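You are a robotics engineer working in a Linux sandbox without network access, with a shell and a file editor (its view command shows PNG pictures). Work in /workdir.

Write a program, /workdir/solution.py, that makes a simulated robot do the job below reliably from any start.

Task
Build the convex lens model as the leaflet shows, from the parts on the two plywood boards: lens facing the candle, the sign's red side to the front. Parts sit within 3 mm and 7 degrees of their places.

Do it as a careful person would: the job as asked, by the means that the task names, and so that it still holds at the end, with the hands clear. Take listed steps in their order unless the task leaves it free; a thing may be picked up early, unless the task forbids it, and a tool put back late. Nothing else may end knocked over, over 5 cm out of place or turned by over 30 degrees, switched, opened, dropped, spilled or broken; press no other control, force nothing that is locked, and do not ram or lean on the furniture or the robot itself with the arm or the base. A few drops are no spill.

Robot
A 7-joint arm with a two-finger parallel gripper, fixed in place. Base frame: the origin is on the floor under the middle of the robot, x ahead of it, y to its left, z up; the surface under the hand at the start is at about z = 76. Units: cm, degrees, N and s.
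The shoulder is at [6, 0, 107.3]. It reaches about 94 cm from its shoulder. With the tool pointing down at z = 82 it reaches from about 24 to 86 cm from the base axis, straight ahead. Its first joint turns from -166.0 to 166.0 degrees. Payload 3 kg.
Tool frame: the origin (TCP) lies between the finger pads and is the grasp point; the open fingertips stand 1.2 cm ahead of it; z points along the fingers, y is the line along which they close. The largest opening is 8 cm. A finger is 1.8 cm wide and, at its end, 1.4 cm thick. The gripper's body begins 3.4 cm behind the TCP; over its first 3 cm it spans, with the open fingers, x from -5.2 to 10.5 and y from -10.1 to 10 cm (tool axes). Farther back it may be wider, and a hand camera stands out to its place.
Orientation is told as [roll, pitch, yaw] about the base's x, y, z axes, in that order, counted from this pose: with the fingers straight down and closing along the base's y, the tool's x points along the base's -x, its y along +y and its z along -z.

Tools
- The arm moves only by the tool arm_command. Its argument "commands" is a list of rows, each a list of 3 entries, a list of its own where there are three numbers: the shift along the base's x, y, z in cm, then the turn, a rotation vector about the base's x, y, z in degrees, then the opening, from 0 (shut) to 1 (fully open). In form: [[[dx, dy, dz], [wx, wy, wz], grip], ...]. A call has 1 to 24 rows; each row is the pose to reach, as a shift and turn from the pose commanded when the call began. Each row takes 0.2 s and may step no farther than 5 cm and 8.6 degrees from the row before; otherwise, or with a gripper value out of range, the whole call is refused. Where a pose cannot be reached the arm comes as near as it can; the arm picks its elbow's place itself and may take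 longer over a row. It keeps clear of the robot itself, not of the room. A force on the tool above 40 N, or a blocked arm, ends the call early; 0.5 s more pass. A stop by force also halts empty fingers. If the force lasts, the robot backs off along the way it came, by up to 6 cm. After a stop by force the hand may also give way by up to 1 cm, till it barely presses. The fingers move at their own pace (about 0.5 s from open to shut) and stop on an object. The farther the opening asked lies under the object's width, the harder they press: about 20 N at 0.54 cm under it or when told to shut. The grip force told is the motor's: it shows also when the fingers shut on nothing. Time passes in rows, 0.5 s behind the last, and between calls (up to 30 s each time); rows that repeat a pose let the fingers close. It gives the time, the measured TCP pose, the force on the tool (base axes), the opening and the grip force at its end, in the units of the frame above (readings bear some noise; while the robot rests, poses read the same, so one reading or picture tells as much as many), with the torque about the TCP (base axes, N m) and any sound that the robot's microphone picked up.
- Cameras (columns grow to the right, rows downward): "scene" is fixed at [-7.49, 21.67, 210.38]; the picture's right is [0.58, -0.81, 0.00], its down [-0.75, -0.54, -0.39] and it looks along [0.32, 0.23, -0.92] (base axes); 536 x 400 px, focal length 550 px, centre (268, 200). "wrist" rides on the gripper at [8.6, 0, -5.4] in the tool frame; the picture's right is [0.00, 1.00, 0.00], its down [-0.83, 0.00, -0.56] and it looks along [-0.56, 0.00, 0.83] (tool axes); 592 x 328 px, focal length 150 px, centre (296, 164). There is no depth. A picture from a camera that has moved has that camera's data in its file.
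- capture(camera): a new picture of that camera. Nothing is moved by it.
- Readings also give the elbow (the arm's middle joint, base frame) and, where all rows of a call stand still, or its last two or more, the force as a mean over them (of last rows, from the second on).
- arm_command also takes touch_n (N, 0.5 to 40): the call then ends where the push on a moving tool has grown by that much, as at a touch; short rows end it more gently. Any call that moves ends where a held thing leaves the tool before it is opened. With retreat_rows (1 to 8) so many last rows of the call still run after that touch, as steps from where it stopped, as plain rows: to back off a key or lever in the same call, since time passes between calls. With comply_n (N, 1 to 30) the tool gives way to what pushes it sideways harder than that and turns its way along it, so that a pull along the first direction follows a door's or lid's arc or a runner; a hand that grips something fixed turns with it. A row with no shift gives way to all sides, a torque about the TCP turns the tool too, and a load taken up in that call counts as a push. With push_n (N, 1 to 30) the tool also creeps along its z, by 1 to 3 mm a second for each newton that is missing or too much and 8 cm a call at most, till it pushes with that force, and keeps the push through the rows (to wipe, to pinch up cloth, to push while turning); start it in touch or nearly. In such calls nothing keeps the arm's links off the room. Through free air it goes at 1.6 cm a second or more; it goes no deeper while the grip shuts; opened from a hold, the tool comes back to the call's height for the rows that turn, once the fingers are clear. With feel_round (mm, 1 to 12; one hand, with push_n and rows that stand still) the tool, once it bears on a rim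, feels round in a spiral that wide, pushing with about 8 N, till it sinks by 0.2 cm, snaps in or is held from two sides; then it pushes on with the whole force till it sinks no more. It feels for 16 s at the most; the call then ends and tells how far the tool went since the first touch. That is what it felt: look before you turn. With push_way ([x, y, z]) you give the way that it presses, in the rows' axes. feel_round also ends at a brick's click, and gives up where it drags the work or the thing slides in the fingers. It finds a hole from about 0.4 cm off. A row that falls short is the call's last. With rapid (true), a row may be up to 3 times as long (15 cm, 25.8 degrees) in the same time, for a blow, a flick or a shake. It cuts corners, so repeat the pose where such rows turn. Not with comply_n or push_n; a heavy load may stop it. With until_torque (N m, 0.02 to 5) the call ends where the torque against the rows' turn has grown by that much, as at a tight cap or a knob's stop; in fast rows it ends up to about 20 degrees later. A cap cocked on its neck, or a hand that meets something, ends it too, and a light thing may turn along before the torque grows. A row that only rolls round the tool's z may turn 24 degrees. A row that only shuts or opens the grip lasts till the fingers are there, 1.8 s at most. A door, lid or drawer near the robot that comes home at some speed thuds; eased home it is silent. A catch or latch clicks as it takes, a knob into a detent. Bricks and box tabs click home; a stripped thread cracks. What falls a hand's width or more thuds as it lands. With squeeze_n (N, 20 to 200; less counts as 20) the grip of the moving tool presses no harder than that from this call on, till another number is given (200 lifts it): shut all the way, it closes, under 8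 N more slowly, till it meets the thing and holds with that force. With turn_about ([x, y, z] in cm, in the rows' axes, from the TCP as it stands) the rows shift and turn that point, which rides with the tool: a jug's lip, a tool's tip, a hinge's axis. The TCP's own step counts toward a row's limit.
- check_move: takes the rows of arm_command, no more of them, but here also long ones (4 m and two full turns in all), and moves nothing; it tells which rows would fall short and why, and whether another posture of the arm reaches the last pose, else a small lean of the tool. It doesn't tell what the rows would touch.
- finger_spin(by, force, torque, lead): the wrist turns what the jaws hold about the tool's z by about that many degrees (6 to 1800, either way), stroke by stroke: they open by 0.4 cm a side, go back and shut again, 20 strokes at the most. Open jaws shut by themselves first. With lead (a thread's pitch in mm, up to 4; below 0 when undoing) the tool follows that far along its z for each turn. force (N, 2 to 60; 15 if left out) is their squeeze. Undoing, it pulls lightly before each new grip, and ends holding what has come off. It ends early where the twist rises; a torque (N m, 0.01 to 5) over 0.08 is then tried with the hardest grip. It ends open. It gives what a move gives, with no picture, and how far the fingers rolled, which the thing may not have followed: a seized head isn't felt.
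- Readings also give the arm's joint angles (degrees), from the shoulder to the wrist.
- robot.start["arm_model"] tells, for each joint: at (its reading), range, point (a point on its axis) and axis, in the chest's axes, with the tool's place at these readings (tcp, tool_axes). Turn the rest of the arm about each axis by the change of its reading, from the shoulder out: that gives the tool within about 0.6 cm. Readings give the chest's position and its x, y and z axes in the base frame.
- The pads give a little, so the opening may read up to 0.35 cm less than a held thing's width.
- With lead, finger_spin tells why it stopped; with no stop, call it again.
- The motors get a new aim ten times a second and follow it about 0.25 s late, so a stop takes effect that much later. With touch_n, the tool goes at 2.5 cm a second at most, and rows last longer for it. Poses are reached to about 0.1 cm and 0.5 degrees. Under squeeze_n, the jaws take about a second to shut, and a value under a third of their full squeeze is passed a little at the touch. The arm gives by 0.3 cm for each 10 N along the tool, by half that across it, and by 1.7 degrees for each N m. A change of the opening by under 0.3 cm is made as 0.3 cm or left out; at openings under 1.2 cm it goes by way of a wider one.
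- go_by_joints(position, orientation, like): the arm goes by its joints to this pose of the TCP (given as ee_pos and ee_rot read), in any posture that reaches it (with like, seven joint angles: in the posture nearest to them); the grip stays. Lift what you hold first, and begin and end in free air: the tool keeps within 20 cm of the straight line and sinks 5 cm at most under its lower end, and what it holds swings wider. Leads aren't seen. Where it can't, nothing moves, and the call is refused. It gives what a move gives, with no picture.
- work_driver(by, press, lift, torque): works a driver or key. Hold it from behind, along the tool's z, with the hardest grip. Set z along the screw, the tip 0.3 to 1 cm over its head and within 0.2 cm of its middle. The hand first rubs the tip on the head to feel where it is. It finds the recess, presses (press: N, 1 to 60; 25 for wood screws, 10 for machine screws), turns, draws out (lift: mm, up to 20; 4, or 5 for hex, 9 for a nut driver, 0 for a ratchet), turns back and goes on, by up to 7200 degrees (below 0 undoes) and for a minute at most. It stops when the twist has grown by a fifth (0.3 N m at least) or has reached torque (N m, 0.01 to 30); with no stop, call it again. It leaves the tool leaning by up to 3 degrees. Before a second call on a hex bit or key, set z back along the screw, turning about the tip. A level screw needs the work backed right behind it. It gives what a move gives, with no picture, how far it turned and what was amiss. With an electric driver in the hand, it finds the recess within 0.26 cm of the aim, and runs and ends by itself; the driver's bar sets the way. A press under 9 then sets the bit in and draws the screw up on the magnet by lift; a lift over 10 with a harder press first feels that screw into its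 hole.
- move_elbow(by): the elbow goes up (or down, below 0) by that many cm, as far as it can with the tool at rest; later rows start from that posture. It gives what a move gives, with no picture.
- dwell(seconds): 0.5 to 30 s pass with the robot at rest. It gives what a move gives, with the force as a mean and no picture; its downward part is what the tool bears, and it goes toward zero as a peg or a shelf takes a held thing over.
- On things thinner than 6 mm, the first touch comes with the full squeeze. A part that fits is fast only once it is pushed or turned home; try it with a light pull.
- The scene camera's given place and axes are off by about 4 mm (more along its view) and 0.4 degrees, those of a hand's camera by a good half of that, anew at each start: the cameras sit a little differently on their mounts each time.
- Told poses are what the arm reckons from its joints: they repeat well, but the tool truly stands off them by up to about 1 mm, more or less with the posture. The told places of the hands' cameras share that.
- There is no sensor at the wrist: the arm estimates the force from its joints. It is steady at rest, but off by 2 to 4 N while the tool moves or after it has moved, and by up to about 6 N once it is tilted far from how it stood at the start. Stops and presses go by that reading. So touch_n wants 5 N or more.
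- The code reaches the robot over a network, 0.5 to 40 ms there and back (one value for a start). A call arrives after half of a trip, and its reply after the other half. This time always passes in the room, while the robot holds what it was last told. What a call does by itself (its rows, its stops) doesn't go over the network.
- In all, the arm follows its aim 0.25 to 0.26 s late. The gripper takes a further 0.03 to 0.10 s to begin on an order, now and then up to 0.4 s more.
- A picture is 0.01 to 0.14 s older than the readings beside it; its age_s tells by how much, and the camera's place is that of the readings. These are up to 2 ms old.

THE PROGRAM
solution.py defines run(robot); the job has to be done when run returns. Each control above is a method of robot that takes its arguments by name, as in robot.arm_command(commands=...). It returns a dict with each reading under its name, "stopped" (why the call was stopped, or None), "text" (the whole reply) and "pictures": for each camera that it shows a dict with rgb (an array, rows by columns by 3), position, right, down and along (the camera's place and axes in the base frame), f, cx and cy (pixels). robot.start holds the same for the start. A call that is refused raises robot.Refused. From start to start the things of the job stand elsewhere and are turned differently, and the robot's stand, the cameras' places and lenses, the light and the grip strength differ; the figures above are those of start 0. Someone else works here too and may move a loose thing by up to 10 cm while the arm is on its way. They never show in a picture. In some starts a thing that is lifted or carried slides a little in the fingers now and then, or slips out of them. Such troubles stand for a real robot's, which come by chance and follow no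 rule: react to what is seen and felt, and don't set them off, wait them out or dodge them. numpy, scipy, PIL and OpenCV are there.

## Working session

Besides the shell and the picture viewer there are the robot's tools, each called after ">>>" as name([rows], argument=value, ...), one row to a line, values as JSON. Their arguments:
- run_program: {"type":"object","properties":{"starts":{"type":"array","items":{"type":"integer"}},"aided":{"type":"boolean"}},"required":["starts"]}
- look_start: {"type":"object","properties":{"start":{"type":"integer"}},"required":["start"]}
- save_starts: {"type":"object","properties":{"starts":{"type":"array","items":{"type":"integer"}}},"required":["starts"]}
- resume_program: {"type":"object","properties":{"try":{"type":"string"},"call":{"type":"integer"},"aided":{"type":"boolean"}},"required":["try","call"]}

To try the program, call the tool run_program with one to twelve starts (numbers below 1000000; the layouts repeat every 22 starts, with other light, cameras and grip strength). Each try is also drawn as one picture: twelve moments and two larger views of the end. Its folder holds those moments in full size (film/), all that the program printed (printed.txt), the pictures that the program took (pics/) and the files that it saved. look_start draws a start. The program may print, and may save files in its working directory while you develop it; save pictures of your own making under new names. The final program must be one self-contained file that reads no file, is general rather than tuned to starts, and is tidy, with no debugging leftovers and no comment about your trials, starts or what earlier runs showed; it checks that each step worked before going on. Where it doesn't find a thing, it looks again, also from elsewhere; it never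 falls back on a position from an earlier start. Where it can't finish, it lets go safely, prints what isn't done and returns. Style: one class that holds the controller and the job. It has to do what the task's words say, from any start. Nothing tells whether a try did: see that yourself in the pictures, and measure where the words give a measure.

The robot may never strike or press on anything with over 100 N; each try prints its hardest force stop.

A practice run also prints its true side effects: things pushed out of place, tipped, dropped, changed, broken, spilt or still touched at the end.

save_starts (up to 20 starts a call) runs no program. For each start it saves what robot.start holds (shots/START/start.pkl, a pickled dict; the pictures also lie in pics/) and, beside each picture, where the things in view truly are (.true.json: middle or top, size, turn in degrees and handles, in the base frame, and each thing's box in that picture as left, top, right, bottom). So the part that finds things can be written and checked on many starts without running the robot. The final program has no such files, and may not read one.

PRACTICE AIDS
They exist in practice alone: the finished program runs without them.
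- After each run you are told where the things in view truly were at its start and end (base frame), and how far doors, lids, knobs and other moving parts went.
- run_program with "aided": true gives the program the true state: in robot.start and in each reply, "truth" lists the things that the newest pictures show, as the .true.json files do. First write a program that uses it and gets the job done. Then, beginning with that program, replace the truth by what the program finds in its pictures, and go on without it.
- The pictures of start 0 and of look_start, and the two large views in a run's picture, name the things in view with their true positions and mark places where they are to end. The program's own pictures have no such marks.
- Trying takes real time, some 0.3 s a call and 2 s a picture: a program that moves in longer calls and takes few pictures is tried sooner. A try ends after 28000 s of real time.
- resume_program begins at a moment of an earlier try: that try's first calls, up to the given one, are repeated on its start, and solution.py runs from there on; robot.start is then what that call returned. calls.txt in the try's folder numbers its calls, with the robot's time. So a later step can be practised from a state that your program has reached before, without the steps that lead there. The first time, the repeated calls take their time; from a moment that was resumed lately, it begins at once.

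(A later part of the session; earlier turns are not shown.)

```bash
cd /workdir && cat hooks.json && cat build.sh && wc -l src/*.py && grep -n "def draw_out" -A 45 src/h_handle.py
```

```text
{"1073": {"probe": 1}, "1074": {"probe": 1}, "1075": {"probe": 1}, "1076": {"probe": 1}, "1077": {"probe": 1}, "1078": {"probe": 1}, "1079": {"probe": 1}, "1080": {"probe": 1}, "1081": {"probe": 1}, "1082": {"probe": 1}, "1083": {"probe": 1}, "1084": {"probe": 1}}#!/bin/bash
cd /workdir; cat src/[a-z]_*.py > main.py
  123 src/a_math.py
   18 src/b_const.py
  276 src/b_shapes.py
  153 src/b_views.py
   41 src/b_x.py
  211 src/c_arm.py
   57 src/d_look.py
  243 src/e_find.py
  196 src/f_survey.py
  125 src/g_plan.py
  205 src/h_handle.py
  115 src/i_job.py
 1763 total
100:    def draw_out(self, thing, seat):
101-        """Lifts the held part out of a seat; as upright as the arm can, for one that leans may jam in it."""
102-        support, pose = self.things[seat.support], self.aim @ self.in_hand
103-        if abs(pose[2, 2]) > .9:
104-            foot, axis = self.foot(thing, pose) + .5 * Z, pose[:3, 2] * np.sign(pose[2, 2])
105-            turns = turn(unit(np.cross(axis, Z)), np.linspace(angle_between(axis, Z), 0, 5))
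106-            tools = shift(foot) @ turns @ shift(-foot) @ self.aim
107-            self.creep(tools[(self.posture(shift(0, 0, HOVER) @ tools).strain + np.arange(5) / 2).argmin()], .1)
108-        seated = self.aim
109-        self.lift(thing)
110-        view = self.look()
111-        sights = self.sights(support, [view])
112-        hanging = self.fit(support.shape.marks, shift(0, 0, HOVER) @ support.pose, sights, LEANING_PLAY, reach=1)
113-        if (hanging[2, 3] > support.pose[2, 3] + HOVER / 2
114-                and self.agreement(support, hanging, sights) > max(self.agreement(support, support.pose, sights), SURE)):
115-            self.creep(seated, .2)
116-            self.leave(thing, seat)
117-            raise RuntimeError(f"the {support.name} came up with the {thing.name}")
118-        self.measure_held(view)
119-
120-    def leave(self, thing, seat):
121-        """Lets go of a part that is down in its seat."""
122-        self.ease()
123-        if seat is TARGETS["screen"]:
124-            self.wedge()
125-        self.release()
126-        thing.seat = seat
127-
128-    def straighten(self, thing, seat):
129-        """Sets the held part upright and to the middle of its seat, without drawing it out."""
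130-        tools = self.goal(thing, seat) @ thing.shape.twins @ invert(self.in_hand)
131-        tool = tools[np.linalg.norm(turn_between(self.aim, tools), axis=1).argmin()]
132-        self.creep(shift(0, 0, .2) @ self.aim, .1)
133-        self.settle(shift(0, 0, .2) @ tool)
134-        self.lower(tool)
135-        self.leave(thing, seat)
136-
137-    def insert(self, thing, seat):
138-        """Sets the held part into a seat. Where it bears on the rim, it is tried again a little aside."""
139-        def tool(height):
140-            return shift(0, 0, height) @ self.parting(thing, seat) @ twin @ invert(self.in_hand)
141-
142-        def sight():
143-            view = self.look()
144-            self.measure_held(view)
145-            if not self.measure(support, [view], SUPPORT_PLAY):
```

```bash
cd /workdir && cat main.py | sed -n 1,620p
```

```text
"""Builds the convex lens model: finds the parts with the hand camera, then sets them in the leaflet's order.

Poses are 4 x 4 matrices, often stacked; lengths are in cm and angles in degrees.
"""
from itertools import product
from types import SimpleNamespace

import cv2
import numpy as np
from scipy.spatial.transform import Rotation

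X, Y, Z = np.eye(3)
CUBE = np.array(list(product((-1, 1), repeat=3)))


def unit(v):
    return v / (np.linalg.norm(v, axis=-1, keepdims=True) + 1e-12)


def dot(a, b):
    return (a * b).sum(-1)


def frame(axes=np.eye(3), origin=np.zeros(3)):
    axes, origin = np.asarray(axes, float), np.asarray(origin, float)
    pose = np.zeros(np.broadcast_shapes(axes.shape[:-2], origin.shape[:-1]) + (4, 4))
    pose[..., :3, :3], pose[..., :3, 3], pose[..., 3, 3] = axes, origin, 1
    return pose


def shift(x, y=None, z=None):
    return frame(origin=x if y is None else np.stack(np.broadcast_arrays(x, y, z), -1))


def turn(axis, angle=1.0):
    vector = np.asarray(angle, float)[..., None] * axis
    axes = Rotation.from_rotvec(vector.reshape(-1, 3), degrees=True).as_matrix()
    return frame(axes.reshape(vector.shape + (3,)))


def invert(pose):
    axes = np.swapaxes(pose[..., :3, :3], -1, -2)
    return frame(axes, -(axes @ pose[..., :3, 3:])[..., 0])


def carry(pose, points):
    return np.asarray(points) @ np.swapaxes(pose[..., :3, :3], -1, -2) + pose[..., None, :3, 3]


def chain(*stacks):
    """Every product of one pose from each stack."""
    poses = np.eye(4)[None]
    for stack in stacks:
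        poses = (poses[:, None] @ np.reshape(stack, (-1, 4, 4))).reshape(-1, 4, 4)
    return poses


def turn_between(a, b):
    """The rotation vector, in the outer frame's axes, that takes pose a to pose b."""
    return Rotation.from_matrix(b[..., :3, :3] @ np.swapaxes(a[..., :3, :3], -1, -2)).as_rotvec(degrees=True)


def angle_between(a, b):
    return np.degrees(np.arccos(np.clip(dot(unit(a), unit(b)), -1, 1)))


def heading(pose):
    return np.degrees(np.arctan2(pose[..., 1, 0], pose[..., 0, 0]))


def box(xs, ys, zs, pose=np.eye(4)):
    """A box is its pose, with its half sizes in the bottom row."""
    spans = np.array([xs, ys, zs], float)
    solid = pose @ shift(spans.mean(1))
    solid[3, :3] = np.abs(spans[:, 1] - spans[:, 0]) / 2
    return solid


def prism(radius, zs):
    """An eight-sided prism round a circle, as four boxes."""
    return [box((-radius, radius), (-.42 * radius, .42 * radius), zs, turn(Z, a)) for a in (0, 45, 90, 135)]


def carry_boxes(pose, boxes):
    moved = pose[..., None, :, :] @ frame(boxes[..., :3, :3], boxes[..., :3, 3])
    moved[..., 3, :3] = boxes[..., 3, :3]
    return moved


def box_gaps(movers, fixed, limit):
    """The gap, up to limit, between each of the movers and the nearest fixed box; overlaps are negative."""
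    a = movers.reshape(-1, 4, 4)
    gaps, radius = np.full(len(a), float(limit)), np.linalg.norm(a[:, 3, :3], axis=1)
    one, two = [1, 2, 0], [2, 0, 1]
    for b in fixed:
        t, hb = (a[:, :3, 3] - b[:3, 3]) @ b[:3, :3], b[3, :3]
        near = np.flatnonzero(np.linalg.norm(np.maximum(np.abs(t) - hb, 0), axis=1) < radius + limit)
        if not len(near):
            continue
        t, ha, r = t[near], a[near, 3, :3], b[:3, :3].T @ a[near, :3, :3]
        q = np.abs(r)
        faces = np.maximum(np.abs(t) - hb - dot(q, ha[:, None]),
                           np.abs((t[:, :, None] * r).sum(1)) - ha - hb @ q).max(1)
        span = (hb[one, None] * q[:, two] + hb[two, None] * q[:, one]
                + ha[:, None, one] * q[:, :, two] + ha[:, None, two] * q[:, :, one])
        apart = np.abs(t[:, two, None] * r[:, one] - t[:, one, None] * r[:, two]) - span
        crossed = np.where(q < .995, apart / np.sqrt(np.maximum(1 - q * q, 1e-3)), -np.inf).max((1, 2))
        gaps[near] = np.minimum(gaps[near], np.maximum(faces, crossed))
    return gaps.reshape(movers.shape[:-2])


def hidden(eye, points, boxes, slack=.25):
    """Whether one of the boxes stands between the eye and each point."""
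    blocked = np.zeros(points.shape[:-1], bool)
    sight = np.linalg.norm(points - eye, axis=-1)
    for b in boxes:
        start, ray = (eye - b[:3, 3]) @ b[:3, :3], (points - eye) @ b[:3, :3] + 1e-9
        low, high = (-b[3, :3] - start) / ray, (b[3, :3] - start) / ray
        enter, leave = np.minimum(low, high).max(-1), np.maximum(low, high).min(-1)
        blocked |= (enter < leave) & (leave > 0) & (enter < 1 - slack / sight)
    return blocked


# The hand, in the tool's frame, and the wrist
DOWN = turn(Y, 180)
MAX_OPENING, FINGERTIP = 8.0, 1.2
HAND_LENGTH, WRIST_OFFSET, FOREARM_CRANK = 20.7, 8.8, 12.1
FINGER_MARGIN, BODY_MARGIN = .1, .25
FINGERS = np.array([box((-half, half), (side * near, side * far), zs) for side in (-1, 1) for half, near, far, zs in
                    [(.9, 0, 1.45, (-.6, 1.2)), (1.0, .6, 2.1, (-1.5, -.6)), (1.05, 1.0, 2.65, (-3.4, -1.5))]])
HAND = np.array([box((-2.2, 2.2), (-10.2, 10.2), (-5.2, -3.4)), box((-3.1, 3.1), (-10.4, 10.4), (-10.3, -5.2)),
                 box((-5.2, -2.5), (-1.9, 1.9), (-10, -4.7)), box((3, 8.2), (-1, 1), (-10, -6.6)),
                 box((-1.3, 1.3), (-1.4, 1.4), (-1.3, 1.3), shift(8.9, 0, -6.35) @ turn(Y, -34)),
                 box((-8.8, 4.6), (-4.6, 4.6), (-16, -10.3))])
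WRIST = np.array([box((-4.8, 13.3), (-5.5, 5.5), (-7.5, 5.5))])
FOREARM = np.array([box((-28, 5.2), (-12, 12), (-5.5, 5.5))])
HEADROOM = 10.0
STANDOFF = 4.0
SPARE_OPENING = 1.2


# What a camera can see of a thing is a list of marks: spots of one colour and bits of edge.
DARK, WOOD, CARD, GREEN, YELLOW, RED, WHITE, CORNER, OUTLINE, DARK_INSIDE, BRIGHT_INSIDE = range(11)
POINT, TANGENT, FACE, NEXT_FACE, KIND, SIZE = slice(0, 3), slice(3, 6), slice(6, 9), slice(9, 12), 12, 13


def marks(point, tangent, face, next_face, kind, size):
    vectors = np.hstack(np.broadcast_arrays(np.reshape(point, (-1, 3)), tangent, face, next_face))
    return np.column_stack([vectors, np.full(len(vectors), kind), np.full(len(vectors), size)])


def carry_marks(pose, rows):
    turned = (rows[:, :12].reshape(-1, 4, 3) @ pose[:3, :3].T).reshape(-1, 12)
    turned[:, POINT] += pose[:3, 3]
    return np.column_stack([turned, rows[:, 12:]])


def edges(rows):
    return rows[rows[:, KIND] > WHITE]


def spaced(low, high, step):
    count = max(round(abs(high - low) / step), 1)
    return low + (high - low) * (np.arange(count) + .5) / count, abs(high - low) / count


def stroke(a, b, face, next_face, kind, step):
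    way = np.subtract(b, a)
    along, size = spaced(0, np.linalg.norm(way), step)
    return marks(a + along[:, None] * unit(way), unit(way), face, next_face, kind, size)


def paint(xs, ys, z, colour, step):
    (x, dx), (y, dy) = spaced(*xs, step), spaced(*ys, step)
    return marks(list(product(x, y, [z])), X, Z, Z, colour, dx * dy)


def patch(xs, ys, z, colour, step):
    """A rectangle that is darker or brighter than the face round it."""
    corners = [(xs[0], ys[0], z), (xs[1], ys[0], z), (xs[1], ys[1], z), (xs[0], ys[1], z)]
    kind = DARK_INSIDE if colour == DARK else BRIGHT_INSIDE
    return np.vstack([stroke(corners[i - 1], corners[i], Z, Z, kind, step) for i in range(4)]
                     + [paint(xs, ys, z, colour, 2 * step)])


def cuboid(half, colour, step, bevel=0.0, kind=CORNER):
    rows = []
    for i in range(3):
        axes, (a, b, c) = np.roll(np.eye(3), i, 0), np.roll(half, -i)
        u, v, w = axes.T
        for side in (-1, 1):
            rows.append(carry_marks(frame(axes * side), paint((-a, a), (-b, b), c, colour, 1.6 * step)))
            for other in (-1, 1):
                corner = side * (a - bevel) * u + other * (b - bevel) * v
                rows.append(stroke(corner - (c - bevel) * w, corner + (c - bevel) * w, side * u, other * v, kind, step))
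    return np.vstack(rows)


def revolve(rows, count):
    return np.vstack([carry_marks(pose, rows) for pose in turn(Z, np.arange(count) * 360 / count)])


def ring(radius, z, face, next_face, kind, step):
    count = int(np.clip(2 * np.pi * radius / step, 12, 48))
    return revolve(marks((radius, 0, z), Y, face, next_face, kind, 2 * np.pi * radius / count), count)


def disc(radii, z, face, colour, step):
    places, width = spaced(*radii, 1.6 * step)
    rows = np.vstack([ring(r, z, face, face, colour, 1.6 * step) for r in places])
    rows[:, SIZE] *= width
    return rows


def wall(radii, zs, colour, step):
    """The side of a cylinder or cone: its colour, and the lines along it that may form its outline."""
    a, b = np.array([radii[0], 0, zs[0]]), np.array([radii[1], 0, zs[1]])
    face = unit(np.cross(Y, b - a))
    left, right = turn(Z, [-7.5, 7.5])[:, :3, :3] @ face
    spots = stroke(a, b, face, face, colour, 2 * step)
    spots[:, SIZE] *= np.pi * sum(radii) / 16
    return np.vstack([revolve(stroke(a, b, left, right, OUTLINE, step), 24), revolve(spots, 16)])


def drum(radii, zs, colour, step):
    side = unit(np.array([zs[1] - zs[0], 0, radii[0] - radii[1]]))
    return np.vstack([wall(radii, zs, colour, step), ring(radii[0], zs[0], -Z, side, CORNER, step),
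                      ring(radii[1], zs[1], Z, side, CORNER, step)])


def recolour(rows, face, colour):
    rows[(rows[:, KIND] <= WHITE) & (rows[:, FACE] @ face > .9), KIND] = colour
    return rows


def without(rows, xs, ys, zs):
    spans = np.array([xs, ys, zs])
    return rows[((rows[:, POINT] < spans[:, 0]) | (rows[:, POINT] > spans[:, 1])).any(1)]


# The things, each in its own frame. The base and the boards have theirs in the middle of their tops.
BOTH_WAYS, ALL_ROUND = turn(Z, [0, 180]), turn(Z, np.arange(0, 360, 15.))
BOSS, BOSS_RADIUS, BOSS_HEIGHT = shift(-.52, 0, 0), 2.9, 1.15


def shape(rows, boxes, corners=None, twins=np.eye(4), stances=np.eye(4), spins=None):
    """Twins are the turns that keep a thing's look, spins those that keep its outline, stances the ways it can rest."""
    boxes = np.array(boxes)
    if corners is None:
        corners = carry(boxes[0], CUBE * boxes[0][3, :3])
    return SimpleNamespace(marks=np.vstack(rows), boxes=boxes, corners=corners, size=np.ptp(corners, axis=0).max(),
                           twins=chain(twins), spins=chain(twins if spins is None else spins), stances=chain(stances))


def rims(*circles):
    return carry(turn(Z, np.arange(0, 360, 22.5)), [(r, 0, z) for r, z in circles]).reshape(-1, 3)


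def slab(half):
    return box(*((-h, h) for h in half))


def base_shape():
    plate = without(carry_marks(shift(0, 0, -1.2), cuboid((18.5, 6.25, 1.2), DARK, 1.0)), (-3.5, 2.5), (-3, 3), (-1, 1))
    boss = np.vstack([drum((BOSS_RADIUS, 2.72), (0, BOSS_HEIGHT), CARD, .5), disc((0, 2.72), BOSS_HEIGHT, Z, CARD, .5)])
    pockets = [patch((-16.26, -13.74), (2.14, 4.66), 0, DARK, .25),
               patch((-16.26, -13.74), (-4.66, -2.14), 0, DARK, .25),
               patch((2, 11.2), (-5.2, -4.8), 0, DARK, .4),
               carry_marks(shift(14, 0, 0), ring(1.68, 0, Z, Z, DARK_INSIDE, .3))]
    lines = [patch((-13.05, -4.5), (-.09, .09), 0, WHITE, .5), patch((3.45, 11.83), (-.09, .09), 0, WHITE, .5),
             patch((-.61, -.43), (3.8, 5.84), 0, WHITE, .3), patch((-.61, -.43), (-5.84, -3.8), 0, WHITE, .3)]
    boxes = [box((-18.5, 18.5), (-6.25, 6.25), (-2.4, 0)),
             *carry_boxes(BOSS, np.array(prism(BOSS_RADIUS, (0, BOSS_HEIGHT))))]
    return shape([plate, carry_marks(BOSS, boss), *pockets, *lines], boxes)


def block_shape():
    bar = without(cuboid((1.2, 1.2, 1.6), CARD, .25, .04), (-.25, .25), (-2, 2), (0, 2))
    slot = patch((-.205, .205), (-1.2, 1.2), 1.6, DARK, .25)
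    for end in ((1.19, 2), (-2, -1.19)):
        slot = without(slot, (-1, 1), end, (0, 2))
    notch = without(patch((-.205, .205), (0, 1.6), 1.2, DARK, .25), (-.2, .2), (1.59, 2), (0, 2))
    return shape([bar, slot] + [carry_marks(way @ turn(X, 90), notch) for way in BOTH_WAYS], [slab((1.2, 1.2, 1.6))],
                 twins=BOTH_WAYS, stances=[np.eye(4), turn(X, 90), turn(Y, 90), turn(X, 180)])


def screen_shape():
    return shape([cuboid((5.5, .13, 5.75), WHITE, .5, kind=OUTLINE)], [slab((5.5, .15, 5.75))],
                 twins=chain(BOTH_WAYS, turn(Y, [0, 180])), stances=turn(X, [0, 90]))


def sign_shape():
    return shape([recolour(cuboid((4.5, .15, 2.5), CARD, .4), -Y, RED)], [slab((4.5, .15, 2.5))],
                 stances=turn(X, [0, 90, -90]))


def cup_shape():
    slope = np.array([.993, 0, .116])
    slit = patch((-2.15, 2.15), (-.34, .34), 7.05, DARK, .2)
    slit[slit[:, KIND] == DARK, SIZE] *= 6
    rows = [wall((3.32, 2.5), (.5, 7.6), WHITE, .6), ring(3.48, .12, -Z, slope, CORNER, .5),
            ring(2.5, 7.6, Z, slope, CORNER, .35),
            without(disc((0, 2.4), 7.05, Z, WHITE, .5), (-3, 3), (-.5, .5), (0, 9)), slit]
    boxes = prism(2.75, (5.5, 7.6)) + prism(3.0, (3.3, 5.5)) + prism(3.25, (1, 3.3)) + prism(3.5, (0, 1))
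    return shape(rows, boxes, rims((3.5, 0), (2.5, 7.6)), BOTH_WAYS,
                 [np.eye(4), *chain(turn(Y, 97), turn(Z, [0, 45, 90, 135]))], turn(Z, np.arange(0, 360, 4.)))


def lens_shape():
    return shape([ring(2.5, 0, Z, -Z, CORNER, .35)], prism(2.5, (-.4, .4)), rims((2.5, 0), (.1, .4), (.1, -.4)),
                 chain(ALL_ROUND, turn(X, [0, 180])), turn(Y, [90, 0]))


def cap_shape():
    rows = [drum((1.6, 1.6), (-.9, .9), GREEN, .25), disc((0, 1.6), -.9, -Z, GREEN, .3),
            disc((.85, 1.4), .9, Z, WHITE, .25), ring(1.43, .9, Z, Z, BRIGHT_INSIDE, .25),
            ring(.82, .9, Z, Z, DARK_INSIDE, .25)]
    return shape(rows, prism(1.6, (-.9, .9)), rims((1.6, -.9), (1.6, .9)), ALL_ROUND, turn(Y, [0, 90, 180]))


def candle_shape():
    wick = box((-.1, .1), (-.1, .1), (3.6, 4.4))
    return shape([drum((.65, .65), (-3.6, 3.05), YELLOW, .3), drum((.65, .22), (3.05, 3.6), YELLOW, .3)],
                 prism(.65, (-3.6, 3.6)) + [wick], rims((.65, -3.6), (.65, 3.05)), ALL_ROUND, turn(Y, [0, 90]))


def board_shape(name, *features):
    """A plywood board, which is told from the other by the parts that stand in it."""
    rows = [carry_marks(shift(0, 0, -.8), cuboid((9.5, 9, .8), WOOD, 1.0)), *features]
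    for part, seat in STORED.items():
        if seat.support == name:
            standing = without(carry_marks(seat.place, SHAPES[part].marks), (-20, 20), (-20, 20), (-5, 0))
            standing[:, SIZE] *= np.where(standing[:, KIND] == YELLOW, 5, 1)
            rows.append(standing[standing[:, KIND] != WHITE])
    return shape(rows, [box((-9.5, 9.5), (-9, 9), (-1.6, 0))])


def leaflet_shape():
    sheet = turn(X, 60)
    rows = [without(paint((-21, 21), (0, 29.7), 0, WHITE, 3), (0, 20), (0, 9), (-1, 1)),
            patch((1, 19.2), (1.4, 7.6), 0, DARK, .7)]
    rows += [stroke((u, 0, 0), (u, 29.7, 0), Z, -Z, CORNER, 1.5) for u in (-21, 21)]
    rows += [stroke((-21, 29.7, 0), (21, 29.7, 0), Z, -Z, CORNER, 1.5)]
    rows += [stroke((-20, v, 0), (20, v, 0), Z, Z, CORNER, 2) for v in (.7, 9.4, 18.2, 26.9)]
    rows += [stroke((u, 9.4, 0), (u, 26.9, 0), Z, Z, CORNER, 2) for u in (-10.1, 0, 10.1)]
< truncated lines 346-369 >
...nts) / 120 + (np.abs(side - sides[0])[:3, 3].sum() + depth - depths[0]) / 7)
    poses = np.array(poses)
    closings = chain(SHAPES[name].twins, sides, BOTH_WAYS)[:, :3, 1]
    return SimpleNamespace(poses=poses, costs=np.where(clears(poses, SHAPES[name]), costs, np.inf),
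                           rows=np.arange(len(poses)) // len(slants),
                           closings=np.unique(np.round(closings, 6) + 0, axis=0))


FIXTURES = ["base", "screen board", "lens board", "leaflet"]
SUPPORTS = ["screen board", "lens board", "base"]
# The parts in the leaflet's order, those that lie about freely, and those that stand in other parts
PARTS = ["first block", "second block", "screen", "cup", "lens", "cap", "candle", "sign"]
LOOSE = ["first block", "second block", "cup", "cap"]
PLATES = ["screen", "sign"]
HOLDERS = {"screen": ["first block", "second block"], "lens": ["cup"], "candle": ["cap"]}
# Where parts are kept on their boards, where they go on the base, and where they can be left to be gripped anew
STORED = {"screen": make_seat("screen board", shift(0, 6, 4.55)),
          "sign": make_seat("screen board", shift(0, .5, 1.3)),
          "lens": make_seat("lens board", shift(-4, -4.3, 1.3) @ turn(Y, 90)),
          "candle": make_seat("lens board", shift(5, -5, 2.4))}
TARGETS = {"first block": make_seat("base", shift(-15, 3.4, .7), .9),
           "second block": make_seat("base", shift(-15, -3.4, .7), .9),
           "screen": make_seat("base", shift(-15, 0, 6.4) @ turn(Z, 90), 1.6),
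           "cup": make_seat("base", BOSS @ turn(Z, 90), BOSS_HEIGHT),
           "lens": make_seat("base", BOSS @ shift(0, 0, 8.3) @ turn(Y, 90), 1.3),
           "cap": make_seat("base", shift(14, 0, .3), .6),
           "candle": make_seat("base", shift(14, 0, 3.3), 1.5),
           "sign": make_seat("base", shift(6.6, -5, 1.4), 1.1)}
SPARE_SEATS = {name: [seat] for name, seat in STORED.items()}
SPARE_SEATS["lens"] = [make_seat("lens board", STORED["lens"].place, .8, .4)]
SPARE_SEATS["sign"] = [make_seat("screen board", shift(0, 6, 1.3) @ way) for way in BOTH_WAYS]
# Flat spots where a part can be set down
SPOTS = {"base": [(-8.5, -3), (-8.5, 3), (7, 2.5), (7, -1.5)], "screen board": [(-5.5, -5.5), (0, -5.5), (5.5, -5.5)],
         "lens board": [(-5, 4), (0, 3), (5, 4), (.5, -4)]}

SHAPES = {"base": base_shape(), "leaflet": leaflet_shape(), "block": block_shape(), "screen": screen_shape(),
          "cup": cup_shape(), "lens": lens_shape(), "cap": cap_shape(), "candle": candle_shape(), "sign": sign_shape()}
SHAPES["screen board"] = board_shape("screen board")
SHAPES["lens board"] = board_shape("lens board", patch((-4.4, -3.6), (-6.33, -2.27), 0, DARK, .3))
GRIPS = {"block": make_grips("block", [np.eye(4), turn(Z, 90), turn(X, 90)], fan(180), (.85, 1.1, 1.3)),
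         "screen": make_grips("screen", shift([0, -2.3, 2.3, -4.5, 4.5], 0, [[3], [3.8], [4.6], [5.2]]), fan(60), [0]),
         "sign": make_grips("sign", chain(shift([0, -1.5, 1.5, -3, 3], 0, [[.4], [.9], [1.4], [1.9]]), BOTH_WAYS),
                            fan(50), [0]),
         "cup": make_grips("cup", shift(0, 0, 7) @ turn(Z, np.arange(0, 180, 15)), fan(90), [0]),
         "lens": make_grips("lens", turn(X, 90), [0, -5, 5], (.8, 1.1)),
         "cap": make_grips("cap", np.eye(4), fan(130), (.6, 1.1, 1.35)),
         "candle": make_grips("candle", shift(0, 0, 1.5), fan(60), (0, .7, 1.15))}


# Each colour's range of hue, chroma and lightness, from the logarithms of white-balanced channels
COLOUR_RANGES = np.array([[(-999, 999), (-1, .2), (-9, -.8)], [(11, 42), (.12, .45), (-1.3, 9)],
                          [(24, 55), (.2, .8), (-1.5, 9)], [(-85, -15), (.25, 9), (-9, 9)],
                          [(0, 19), (.38, 9), (-1.2, 9)], [(62, 115), (.4, 9), (-9, 9)],
                          [(-999, 999), (-1, .16), (-.75, 9)]], np.float32)
COLOUR_SOFTNESS = np.array([3, .05, .15], np.float32)
DIRECTIONS = 8
# How much it tells to find a mark of each kind where it is expected
WORTH = np.array([1, .7, .5, 1, 1, 1, .1, 1, 1, 1.6, 1.3])
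SHARE = np.array([1, 1, 1, 1, 1, 1, 1, 2, 4, 1, 1])


def colour_maps(rgb):
    """For each colour, a map that runs from -1 where the picture clearly hasn't it to 1 where it has."""
    level = np.log(cv2.GaussianBlur(rgb, (0, 0), .7) + 8)
    sample = level[::3, ::3].reshape(-1, 3)
    sample = sample[sample.mean(1) >= np.median(sample.mean(1))]
    tints, cast = sample - sample.mean(1, keepdims=True), np.zeros(3, np.float32)
    for reach in (.25, .12, .08, .05):
        near = np.linalg.norm(tints - cast, axis=1) < reach
        cast = np.median(tints[near], 0) if near.any() else cast
    level -= cast + np.median(sample.mean(1))
    red, yellow = level[..., 0] - level[..., 1], level[..., 1] - level[..., 2]
    values = np.stack([np.degrees(np.arctan2(red, yellow)), np.hypot(red, yellow), level.mean(-1)], -1)
    return np.stack([np.clip((np.minimum(values - span[:, 0], span[:, 1] - values) / COLOUR_SOFTNESS).min(-1), -1, 1)
                     for span in COLOUR_RANGES])


def compress(rgb):
    """Levels in which edges in the shade count as much as edges in the light."""
    return 60 * np.log(np.maximum(rgb, 0) + 40)


def edge_maps(image):
    """For each direction, a map of the distance to the nearest edge that runs that way; and the least clear slope."""
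    smooth = cv2.GaussianBlur(image, (0, 0), .8)
    dx, dy = cv2.Sobel(smooth, -1, 1, 0) / 8, cv2.Sobel(smooth, -1, 0, 1) / 8
    across = np.arctan2(2 * dot(dx, dy), dot(dx, dx) - dot(dy, dy)) / 2
    slope = np.sqrt(((dx * np.cos(across)[..., None] + dy * np.sin(across)[..., None]) ** 2).mean(-1))
    least = max(3 * float(np.median(slope)), 1.6)
    lines = cv2.Canny(*((40 * slope * f(across)).astype(np.int16) for f in (np.cos, np.sin)),
                      40 * least, 60 * least, L2gradient=True) > 0
    maps = []
    for angle in np.arange(DIRECTIONS) * np.pi / DIRECTIONS:
        fitting = lines & (np.abs(np.sin(across - angle)) > np.cos(np.radians(24)))
        maps.append(cv2.distanceTransform((~fitting).astype(np.uint8), cv2.DIST_L2, 3))
    return np.stack(maps), least


def make_view(shot, hand=None):
    """A picture, made ready for fitting. A hand camera's picture comes with boxes round the hand."""
    rgb = np.asarray(shot["rgb"], np.float32)
    distances, least = edge_maps(compress(rgb))
    return SimpleNamespace(told=frame(np.stack([shot["right"], shot["down"], shot["along"]], -1), shot["position"]),
                           focal=shot["f"], centre=np.array([shot["cx"], shot["cy"]], float), image=rgb,
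                           colours=colour_maps(rgb), distances=distances, least=least, hand=hand)


def project(view, points):
    """The pixels of points that are given in the camera's frame."""
    return view.centre + view.focal * points[..., :2] / np.maximum(points[..., 2:], .1)


def depth_map(view, boxes):
    """How far ahead the nearest box is, for every second pixel. The boxes are given in the camera's frame."""
    height, width = view.image.shape[:2]
    pixels = np.stack(np.meshgrid(np.arange(1, width + 1, 2), np.arange(1, height + 1, 2)), -1)
    rays = np.dstack([(pixels - view.centre) / view.focal, np.ones(pixels.shape[:2])]).astype(np.float32)
    depth = np.full(rays.shape[:2], 1e3, np.float32)
    for b in boxes:
        corners = carry(b, CUBE * b[3, :3])
        if corners[:, 2].max() < .5:
            continue
        part = np.s_[:, :]
        if corners[:, 2].min() > .5:
            spots = np.clip(project(view, corners) / 2, 0, width).astype(int)
            part = np.s_[spots[:, 1].min():spots[:, 1].max() + 1, spots[:, 0].min():spots[:, 0].max() + 1]
        start, ways = -b[:3, 3] @ b[:3, :3], rays[part] @ b[:3, :3] + 1e-9
        low, high = (-b[3, :3] - start) / ways, (b[3, :3] - start) / ways
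        enter, leave = np.minimum(low, high).max(-1), np.maximum(low, high).min(-1)
        depth[part] = np.where((enter < leave) & (enter > 0), np.minimum(depth[part], enter), depth[part])
    return depth


def in_sight(view, depth, poses, rows):
    """The marks that a camera sees of a thing at each of these poses, which are given in the camera's frame."""
    eyes = invert(poses)[:, :3, 3]
    span = np.linalg.norm(eyes, axis=1, keepdims=True)
    front, next_front = ((eyes @ rows[:, face].T - dot(rows[:, POINT], rows[:, face])) / span
                         for face in (FACE, NEXT_FACE))
    flat = rows[:, KIND] > OUTLINE
    which, mark = np.nonzero(np.where(rows[:, KIND] == OUTLINE, front * next_front < 0,
                                      np.maximum(front, next_front) > np.where(flat, .15, 0)))
    axes = poses[which, :3, :3]
    points = np.einsum("nij,nj->ni", axes, rows[mark, POINT]) + poses[which, :3, 3]
    pixels = project(view, points)
    inside = (points[:, 2] > 1.5) & (pixels > 3).all(1) & (pixels < np.array(view.image.shape[1::-1]) - 3).all(1)
    cells = np.where(inside[:, None], pixels / 2, 0).astype(int)
    seen = inside & (points[:, 2] * .985 - .2 < depth[cells[:, 1], cells[:, 0]])
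    points, which, mark = points[seen], which[seen], mark[seen]
    tangents = np.einsum("nij,nj->ni", axes[seen], rows[mark, TANGENT])
    along = tangents[:, :2] - points[:, :2] * tangents[:, 2:] / points[:, 2:]
    return SimpleNamespace(which=which, mark=mark, points=points, pixels=pixels[seen], along=along,
                           facing=front[which, mark])


def evidence(view, depth, poses, rows, slack):
    """How much the picture speaks for each pose, and how much it could at best."""
    s = in_sight(view, depth, poses, rows)
    kind, (u, v) = rows[s.mark, KIND].astype(int), s.pixels.astype(int).T
    spot = kind <= WHITE
    direction = np.round(np.arctan2(s.along[:, 1], s.along[:, 0]) / np.pi * DIRECTIONS).astype(int) % DIRECTIONS
    miss = view.distances[direction, v, u] / (1.3 + slack * view.focal / s.points[:, 2])
    votes = np.where(spot, view.colours[np.minimum(kind, WHITE), v, u], np.maximum(1 - .8 * miss ** 2, -.6))
    spots, lines = (max(rows[part, SIZE].sum(), 1e-6) for part in (rows[:, KIND] <= WHITE, rows[:, KIND] > WHITE))
    weights = rows[s.mark, SIZE] * np.where(spot, 3 * s.facing / spots,
                                            2 * np.minimum(np.linalg.norm(s.along, axis=1), 1) / lines)
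    worth = WORTH[kind]
    votes = np.where(spot, np.minimum(votes * np.maximum(worth, 1), worth), votes * worth)
    return np.array([np.bincount(s.which, weights * w, len(poses)) for w in (votes, worth)])


def edge_errors(view, depth, pose, rows, reach):
    """For each edge mark: how many pixels it lies off the picture's edge, and how that changes as the thing moves."""
    rows = edges(rows)
    s = in_sight(view, depth, pose[None], rows)
    if not len(s.mark):
        return np.zeros(0), np.zeros((0, 6)), np.zeros(0)
    along = unit(s.along)
    across = along[:, ::-1] * (1, -1)
    reach = np.minimum(1.5 + reach * view.focal / s.points[:, 2], 12)
    steps = np.arange(-14, 14.1, .25)
    profile = 0
    for side in (-.8, 0, .8):
        at = (s.pixels[:, None] + steps[:, None] * across[:, None] + side * along[:, None] - .5).astype(np.float32)
        profile = profile + cv2.remap(view.image, at[..., 0], at[..., 1], cv2.INTER_CUBIC) / 3
    levels, steps = np.stack([profile, compress(profile)]), steps[4:-4]
    change, kind = (levels[:, :, 6:] - levels[:, :, :-6]) / 1.5, rows[s.mark, KIND, None]
    slope, clarity = np.where(kind > OUTLINE, change.mean(-1) * np.where(kind == BRIGHT_INSIDE, 1, -1),
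                              np.sqrt((change ** 2).mean(-1)))
    before, here, after, clarity = slope[:, :-2], slope[:, 1:-1], slope[:, 2:], clarity[:, 1:-1]
    appeal = ((here >= before) & (here > after) & (clarity > view.least) & (np.abs(steps) < reach[:, None])) * (
        np.sqrt(np.abs(clarity)) * np.exp(-(steps / reach[:, None]) ** 2))
    pick = np.arange(len(appeal)), appeal.argmax(1)
    offset = steps[pick[1]] + .125 * (before[pick] - after[pick]) / (before[pick] - 2 * here[pick] + after[pick] - 1e-9)
    pull = np.column_stack([across, -dot(across, s.points[:, :2]) / s.points[:, 2]]) * view.focal / s.points[:, 2:]
    length = rows[s.mark, SIZE] * np.linalg.norm(s.along, axis=1) * view.focal / s.points[:, 2]
    weights = (appeal[pick] > 0) * np.clip(clarity[pick] / (4 * view.least), 0, 1) * np.minimum(length / 4, 1)
    scale = reach / 4
    return (np.where(weights > 0, offset, 0), np.hstack([pull, np.radians(np.cross(s.points, pull))]),
            weights / (scale ** 2 + np.where(weights > 0, offset, 0) ** 2))


# How far a pose may be corrected from pictures: shifts along x, y and z, then turns about them
MOUNT_PLAY = np.array([.25, .25, .45, .3, .3, .3])
RESTING_PLAY = np.array([2, 2, .08, .15, .15, 20])
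LEANING_PLAY = np.array([2, 2, .4, 15, 15, 20])
SUPPORT_PLAY = np.array([.3, .3, .08, .15, .15, .6])
LEVEL_PLAY = np.array([.15, .15, .04, .15, .15, 2])
PROPPED_PLAY = np.array([.15, .15, .04, 1.5, 1.5, 1.5])
SLOT_PLAY = np.array([.25, .25, .01, 2, 2, 2.5])
POCKET_PLAY = np.array([.25, .25, .01, .1, .1, 2.5])
HOLDER_PLAY = np.array([.12, .12, .01, .1, .1, 2])
HELD_PLAY = np.array([.04, .15, .03, 1, .4, 1.5])
EDGE_TRUST = .15
# The share of a thing's marks that the pictures must bear out
SURE, FAINT = .3, .22
LEAST_SEEN = {"lens": .1, "screen": .1, "leaflet": .17}
LEAST_SEEN_SEATED = {"block": .2, "sign": .45}
OVERVIEW_HEIGHT = 33.5
# The screen can lean and slide in its blocks, so there it is looked at from both faces and both edges.
SCREEN_SIDES = (turn(Z, [0, 90, 180, 270]) @ turn(Y, 35))[:, :3, 2]

# Planning: the cost of a further grip, and by how many slants a part may be set down askew
REGRIP = 2.0
TIPPING = {"block": 2, "cap": 3}
# For rough grips: heights along a part's axis, and where the TCP may stand from there in the tool's axes
SQUAT = ([0], shift([-.5, 0, .5], 0, [[-.7], [-1.2], [-1.6]]))
ROUGH_GRIPS = {"block": SQUAT, "cap": SQUAT, "cup": ([1.8, 3.5, 5.2, 7], shift(0, 0, [0, -.7]))}
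ELBOW_ROOM = 14
LEAST_CAMERA_HEIGHT = 3.5

# Handling: forces in N. The paper cup is held at an opening a little under its width.
SQUEEZE, PRESS = 20, 8
CUP_WIDTH, CUP_TAPER, CUP_GIVE = 7.01, .23, .45
# A carried part may slide down in the fingers by SAG, so it is brought no nearer to its place than HOVER at speed.
SAG, HOVER, OVERSHOOT = 1.8, 4.5, .2
WEDGING = 2.3
# Where a part is tried round its place: along the pads, then along the line on which they close
NUDGES = [(0, 0), (0, 0), (.08, 0), (-.08, 0), (0, .06), (0, -.06), (.16, 0), (-.16, 0), (0, .12), (0, -.12)]
WELL_SEATED, WELL_CENTRED = .18, .14
MOST_FAILURES, MOST_STEPS = 12, 120


class LensModelBuilder:
    """The controller and the job."""

    def __init__(self, robot):
        self.robot = robot
        self.reading = robot.start
        self.aim = self.tool()
        self.opening = self.clench = MAX_OPENING
        joints = np.array(robot.start["arm_model"]["point"]) + robot.start["chest position"]
```

```bash
cd /workdir && cat src/c_arm.py src/d_look.py
```

```text
class LensModelBuilder:
    """The controller and the job."""

    def __init__(self, robot):
        self.robot = robot
        self.reading = robot.start
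        self.aim = self.tool()
        self.opening = self.clench = MAX_OPENING
        joints = np.array(robot.start["arm_model"]["point"]) + robot.start["chest position"]
        self.shoulder = joints[1]
        self.upper_arm = np.linalg.norm(joints[3] - joints[1])
        self.forearm = np.linalg.norm(joints[4] - joints[3])
        self.mount = invert(self.tool()) @ self.camera_pose(robot.start["pictures"]["wrist"])
        self.mount_error = np.eye(4)
        self.table = 76.0
        self.headroom = HEADROOM
        self.things = {}
        for name in FIXTURES + PARTS:
            kind = name if name in SHAPES else "block"
            self.things[name] = SimpleNamespace(name=name, kind=kind, shape=SHAPES[kind], pose=None,
                                                seat=None, done=False, failures=0)
        self.base = self.things["base"]
        self.held = None
        self.in_hand = self.gripped = self.destination = None
        self.felt = self.checked = False
        self.random = np.random.default_rng(0)

    # ------------------------------------------------------------------ the arm and the room it moves in

    def tool(self):
        axes = Rotation.from_euler("xyz", self.reading["ee_rot"], degrees=True).as_matrix()
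        return frame(axes, self.reading["ee_pos"]) @ DOWN

    def wrist(self, places, pointing):
        """With the elbow up: the wrist's place, the forearm's axis and the way from the wrist to the last joint."""
        last = places - HAND_LENGTH * pointing
        axis = unit((last - self.shoulder) * (1, 1, 0)) + .3 * Z
        for _ in range(8):
            offset = unit(axis - dot(axis, pointing)[..., None] * pointing)
            arm = last - WRIST_OFFSET * offset - self.shoulder
            reach = np.linalg.norm(arm, axis=-1)
            corner = (reach ** 2 + self.forearm ** 2 - self.upper_arm ** 2) / (2 * reach * self.forearm)
            pitch = np.arcsin(arm[..., 2] / reach) - np.arccos(np.clip(corner, -1, 1)) - np.radians(FOREARM_CRANK)
            axis = unit(arm * (1, 1, 0)) * np.cos(pitch)[..., None] + np.sin(pitch)[..., None] * Z
        return arm + self.shoulder, axis, offset

    def posture(self, poses):
        """How the arm stands at these tool poses, and the strain of it: infinite where it shouldn't go."""
        pointing = poses[..., :3, 2]
        place, axis, offset = self.wrist(poses[..., :3, 3], pointing)
        reach = np.linalg.norm(place - self.shoulder, axis=-1)
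        bend = angle_between(axis, pointing)
        twist = np.degrees(np.arctan2(dot(offset, poses[..., :3, 1]), -dot(offset, poses[..., :3, 0])))
        twist = (twist + 225) % 360 - 225
        hinge = np.cross(pointing, offset)
        roll = angle_between(hinge, np.cross(axis, Z))
        strain = (np.maximum(reach - 68.5, 0) / 2.5 + 30 * np.maximum(reach - 71.2, 0) + np.maximum(22 - bend, 0) / 12
                  + np.maximum(np.abs(twist + 45) - 120, 0) / 30 + np.maximum(roll - 60, 0) / 40)
        fine = (reach < 71.6) & (reach > 28) & (bend > 9) & (np.abs(twist + 45) < 148) & (roll < 100)
        return SimpleNamespace(strain=np.where(fine, strain, np.inf), twist=twist,
                               link=frame(np.stack([offset, hinge, pointing], -1), place),
                               forearm=frame(np.stack([axis, hinge, np.cross(axis, hinge)], -1), place))

    @staticmethod
    def hand_boxes(opening):
        """The fingers' boxes, then the hand's, in the tool's frame."""
        boxes = np.tile(np.concatenate([FINGERS, HAND]), np.shape(opening) + (1, 1, 1))
        boxes[..., :len(FINGERS), 1, 3] += np.sign(FINGERS[:, 1, 3]) * np.asarray(opening)[..., None] / 2
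        return boxes

    def obstacles(self, without=()):
        """Boxes round all that is known to stand on the table, and the table."""
        boxes = [box((-200, 200), (-200, 200), (self.table - 20, self.table + self.headroom))[None]]
        for thing in self.things.values():
            if thing.pose is not None and thing is not self.held and all(thing is not t for t in without):
                boxes.append(carry_boxes(thing.pose, thing.shape.boxes))
        return np.concatenate(boxes)

    def clearance(self, poses, opening, obstacles, limit=2.0):
        """The least gap between the obstacles and the fingers, hand and wrist, less each one's margin."""
        arm = self.posture(poses)
        hand = self.hand_boxes(opening)
        boxes = np.concatenate([carry_boxes(poses, hand), carry_boxes(arm.link, WRIST),
                                carry_boxes(arm.forearm, FOREARM)], -3)
        margins = np.where(np.arange(boxes.shape[-3]) < len(FINGERS), FINGER_MARGIN, BODY_MARGIN)
        return np.minimum((box_gaps(boxes, obstacles, limit + BODY_MARGIN) - margins).min(-1), limit)

    @staticmethod
    def line(a, b, step=1.0, degrees=4.0):
        """Poses from a (left out) to b, the TCP going straight."""
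        way, vector = b[:3, 3] - a[:3, 3], turn_between(a, b)
        count = int(max(np.linalg.norm(way) / step, np.linalg.norm(vector) / degrees)) + 1
        s = np.arange(1, count + 1) / count
        return frame(turn(vector, s)[:, :3, :3] @ a[:3, :3], a[:3, 3] + s[:, None] * way)

    def sweep(self, a, b):
        """Poses from a (left out) to b, going round the shoulder, with the last joint turning evenly."""
        ends = np.stack([a, b])
        arms = ends[:, :3, 3] - self.shoulder
        bearings = np.degrees(np.arctan2(arms[:, 1], arms[:, 0]))
        local = turn(Z, -bearings) @ shift(-self.shoulder) @ ends
        twists = self.posture(ends).twist
        count = int(max(np.linalg.norm(arms[1] - arms[0]) / 1.2, np.ptp(twists) / 3.5, np.ptp(bearings) / 2,
                        angle_between(a[:3, 2], b[:3, 2]) / 3.5)) + 1
        s = np.arange(1, count + 1) / count
        mixed = (shift(self.shoulder) @ turn(Z, np.interp(s, (0, 1), bearings))
                 @ (local[0] + s[:, None, None] * (local[1] - local[0])))
        places, pointing = mixed[:, :3, 3], unit(mixed[:, :3, 2])
        offset = self.wrist(places, pointing)[2]
        axes = np.stack([-offset, np.cross(offset, pointing), pointing], -1)
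        return frame(axes, places) @ turn(Z, np.interp(s, (0, 1), twists))

    def route(self, start, goal):
        """A clear way between two tool poses: direct, else over the top, drawn in toward the robot if need be."""
        obstacles = self.obstacles()

        def room(poses):
            gaps = self.clearance(poses, self.opening, obstacles)
            if self.held is not None:
                load = carry_boxes(shift(0, 0, [[0], [-SAG]]) @ poses @ self.in_hand, self.held.shape.boxes)
                gaps = np.minimum(gaps, box_gaps(load, obstacles, 2.0).min((0, -1)))
            return gaps

        def raised(pose, height, inward, upright):
            back = unit((self.shoulder - pose[:3, 3]) * (1, 1, 0))
            lean = np.cross(pose[:3, 2], -Z)
            axes = turn(unit(lean), upright * angle_between(pose[:3, 2], -Z)) @ pose
            return frame(axes[:3, :3], pose[:3, 3] + inward * back + max(height - pose[2, 3], 0) * Z)

        ends = np.stack([start, goal])
        at_ends, best = room(ends), (-np.inf, None)
        top = ends[:, 2, 3].max()
        heights = [top, top + 3] + [h for h in self.table + np.array([12, 14, 16, 18, 21, 25, 32]) if h > top + 4]
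        for way in [None] + sorted(product(heights, (0, 4, 9, 18), (0, 1)), key=lambda w: w[0] + w[1] + 6 * w[2]):
            if way is None:
                path = self.sweep(start, goal)
            else:
                a, b = raised(start, *way), raised(goal, *way)
                path = np.concatenate([self.line(start, a), self.sweep(a, b), self.line(b, goal)])
            gone = (np.linalg.norm(path[:, None, :3, 3] - ends[:, :3, 3], axis=-1)
                    + .15 * np.linalg.norm([turn_between(end, path) for end in ends], axis=-1).T)
            if np.isinf(self.posture(path).strain[gone[:, 0] > 4]).any():
                continue
            spare = (room(path) - np.minimum((at_ends - .1 + .15 * gone).min(1), 1.2)).min()
            if spare >= 0:
                return path
            best = max(best, (spare, path), key=lambda b: b[0])
        return best[1] if best[0] > -.5 else None

    def command(self, path, hold=0, **options):
        """Sends poses to the arm, in as many calls as it takes. Tells why it stopped early, if it did."""
        path = np.concatenate([path] + [path[-1:]] * hold)
        grip = float(min((self.clench if self.held else self.opening) / MAX_OPENING, 1))
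        for first in range(0, len(path), 24):
            poses = path[first:first + 24]
            rows = [[way.tolist(), vector.tolist(), grip]
                    for way, vector in zip(poses[:, :3, 3] - self.aim[:3, 3], turn_between(self.aim, poses))]
            self.reading = self.robot.arm_command(commands=rows, **options)
            trouble = self.reading["stopped"] or ("out of reach" if "out of reach" in self.reading["text"] else None)
            self.aim = self.tool() if trouble else poses[-1]
            if trouble:
                return trouble
        return None

    def follow(self, path):
        """Moves through free air along a finely sampled path."""
        rows, last = [], self.aim
        for here, beyond in zip(path, path[1:]):
            if (np.linalg.norm(beyond[:3, 3] - last[:3, 3]) > 3.5 or np.linalg.norm(turn_between(last, beyond)) > 8
                    or angle_between(here[:3, 3] - last[:3, 3], beyond[:3, 3] - here[:3, 3]) > 30):
                rows.extend(self.line(last, here, 4.5, 8.3))
                last = here
        rows.extend(self.line(last, path[-1], 4.5, 8.3))
        trouble = self.command(np.array(rows), hold=3)
        if trouble:
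            raise RuntimeError(f"the arm stopped on its way: {trouble}")
        # The arm's own aim isn't told; the readings scatter round it.
        now = self.tool()
        self.aim = frame((turn(turn_between(self.aim, now), .2) @ self.aim)[:3, :3],
                         .8 * self.aim[:3, 3] + .2 * now[:3, 3])

    def travel(self, goal):
        path = self.route(self.aim, goal)
        if path is None:
            raise RuntimeError("no clear way was found")
        self.follow(path)
        if abs(self.reading["joint angles"][2]) > 22:
            self.reading = self.robot.move_elbow(by=12)

    def creep(self, goal, step=.4, force=10):
        """Moves straight and slowly. Tells why it stopped early, if it did."""
        return self.command(self.line(self.aim, goal, step, 2), hold=2, touch_n=force)

    def settle(self, goal):
        """Creeps to a pose and corrects what the arm falls short of it."""
        aim = goal
        for _ in range(3):
            if self.creep(aim):
                return
            miss = goal[:3, 3] - self.tool()[:3, 3]
            if np.linalg.norm(miss[:2]) < .035:
                return
            aim = shift(.8 * miss) @ aim

    def draw_back(self):
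        self.creep(self.aim @ shift(0, 0, -STANDOFF))

    @staticmethod
    def camera_pose(shot):
        return frame(np.stack([shot["right"], shot["down"], shot["along"]], -1), shot["position"])

    # ------------------------------------------------------------------ looking

    def viewpoint(self, target, distance, wanted=None, avoid=(), subject=None):
        """A clear, reachable tool pose that shows the target, from the wanted side or from none seen before."""
        out = unit((target - self.shoulder) * (1, 1, 0))
        turns = chain(turn(np.cross(out, Z), [0, 15, 30]), turn(Z, np.arange(0, 360, 15.)),
                      turn(Y, [-20, 0, 15, 30]), DOWN)
        spots = np.array(list(product((-.55, 0, .55), (-.55, -.25, 0), (1,))))
        poses = np.repeat(turns, len(spots), 0)
        spots = np.tile(spots, (len(turns), 1))
        sides = -unit((poses[:, :3, :3] @ self.mount[:3, :3] @ spots[..., None])[..., 0])
        poses[:, :3, 3] = target + distance * sides - poses[:, :3, :3] @ self.mount[:3, 3]
        arm = self.posture(poses)
        cost = (arm.strain + .4 * np.abs(spots[:, 0]) + .4 * np.abs(spots[:, 1] + .25)
                + angle_between(poses[:, :3, 2], -Z) / 60 + np.abs(arm.twist - self.posture(self.aim).twist) / 300)
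        if wanted is not None:
            cost += angle_between(sides, wanted) / 15
        else:
            cost += np.abs(angle_between(sides, Z) - 33) / 20
        for side in avoid:
            cost += np.maximum(55 - angle_between(sides, side), 0) / 15
        order = np.argsort(cost)[:min(np.isfinite(cost).sum(), 900)]
        order = order[self.clearance(poses[order], self.opening, self.obstacles()) > 1.0]
        around = target + np.array([(0, 0, 0), (1, 0, 0), (-1, 0, 0), (0, 1, 0), (0, -1, 0)])
        eyes = (target + distance * sides[order])[:, None]
        screened = hidden(eyes, around + 0 * eyes, self.obstacles([subject])[1:], 1.0).mean(-1)
        for i in order[np.argsort(cost[order] + 5 * screened)[:12]]:
            if self.route(self.aim, poses[i]) is not None:
                return poses[i]
        return None

    def view(self, shot):
        return make_view(shot, carry_boxes(self.tool(), self.hand_boxes(self.reading["width"])[:8]))

    def look(self):
        return self.view(self.robot.capture(camera="wrist")["pictures"]["wrist"])

    def look_at(self, target, distance, wanted=None, earlier=(), subject=None):
        """Takes a picture of a place: from the wanted side, else from another side than the earlier ones."""
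        avoid = [view.told[:3, 3] - target for view in earlier]
        for farther in (1, 1.25, 1.6, 2.2):
            pose = self.viewpoint(target, distance * farther, wanted, avoid, subject)
            if pose is not None:
                self.travel(pose)
                break
        return self.look()

    def look_down(self, place, bearing):
        """Takes a picture from high above a place, or as near to that as the arm gets."""
        for share in (1, .85, .7, .55):
            spot = self.shoulder + share * (place - self.shoulder)
            pose = shift(spot[0], spot[1], self.table + OVERVIEW_HEIGHT) @ turn(Z, bearing) @ DOWN
            if np.isfinite(self.posture(pose).strain):
                self.travel(pose)
                break
        return self.look()
```

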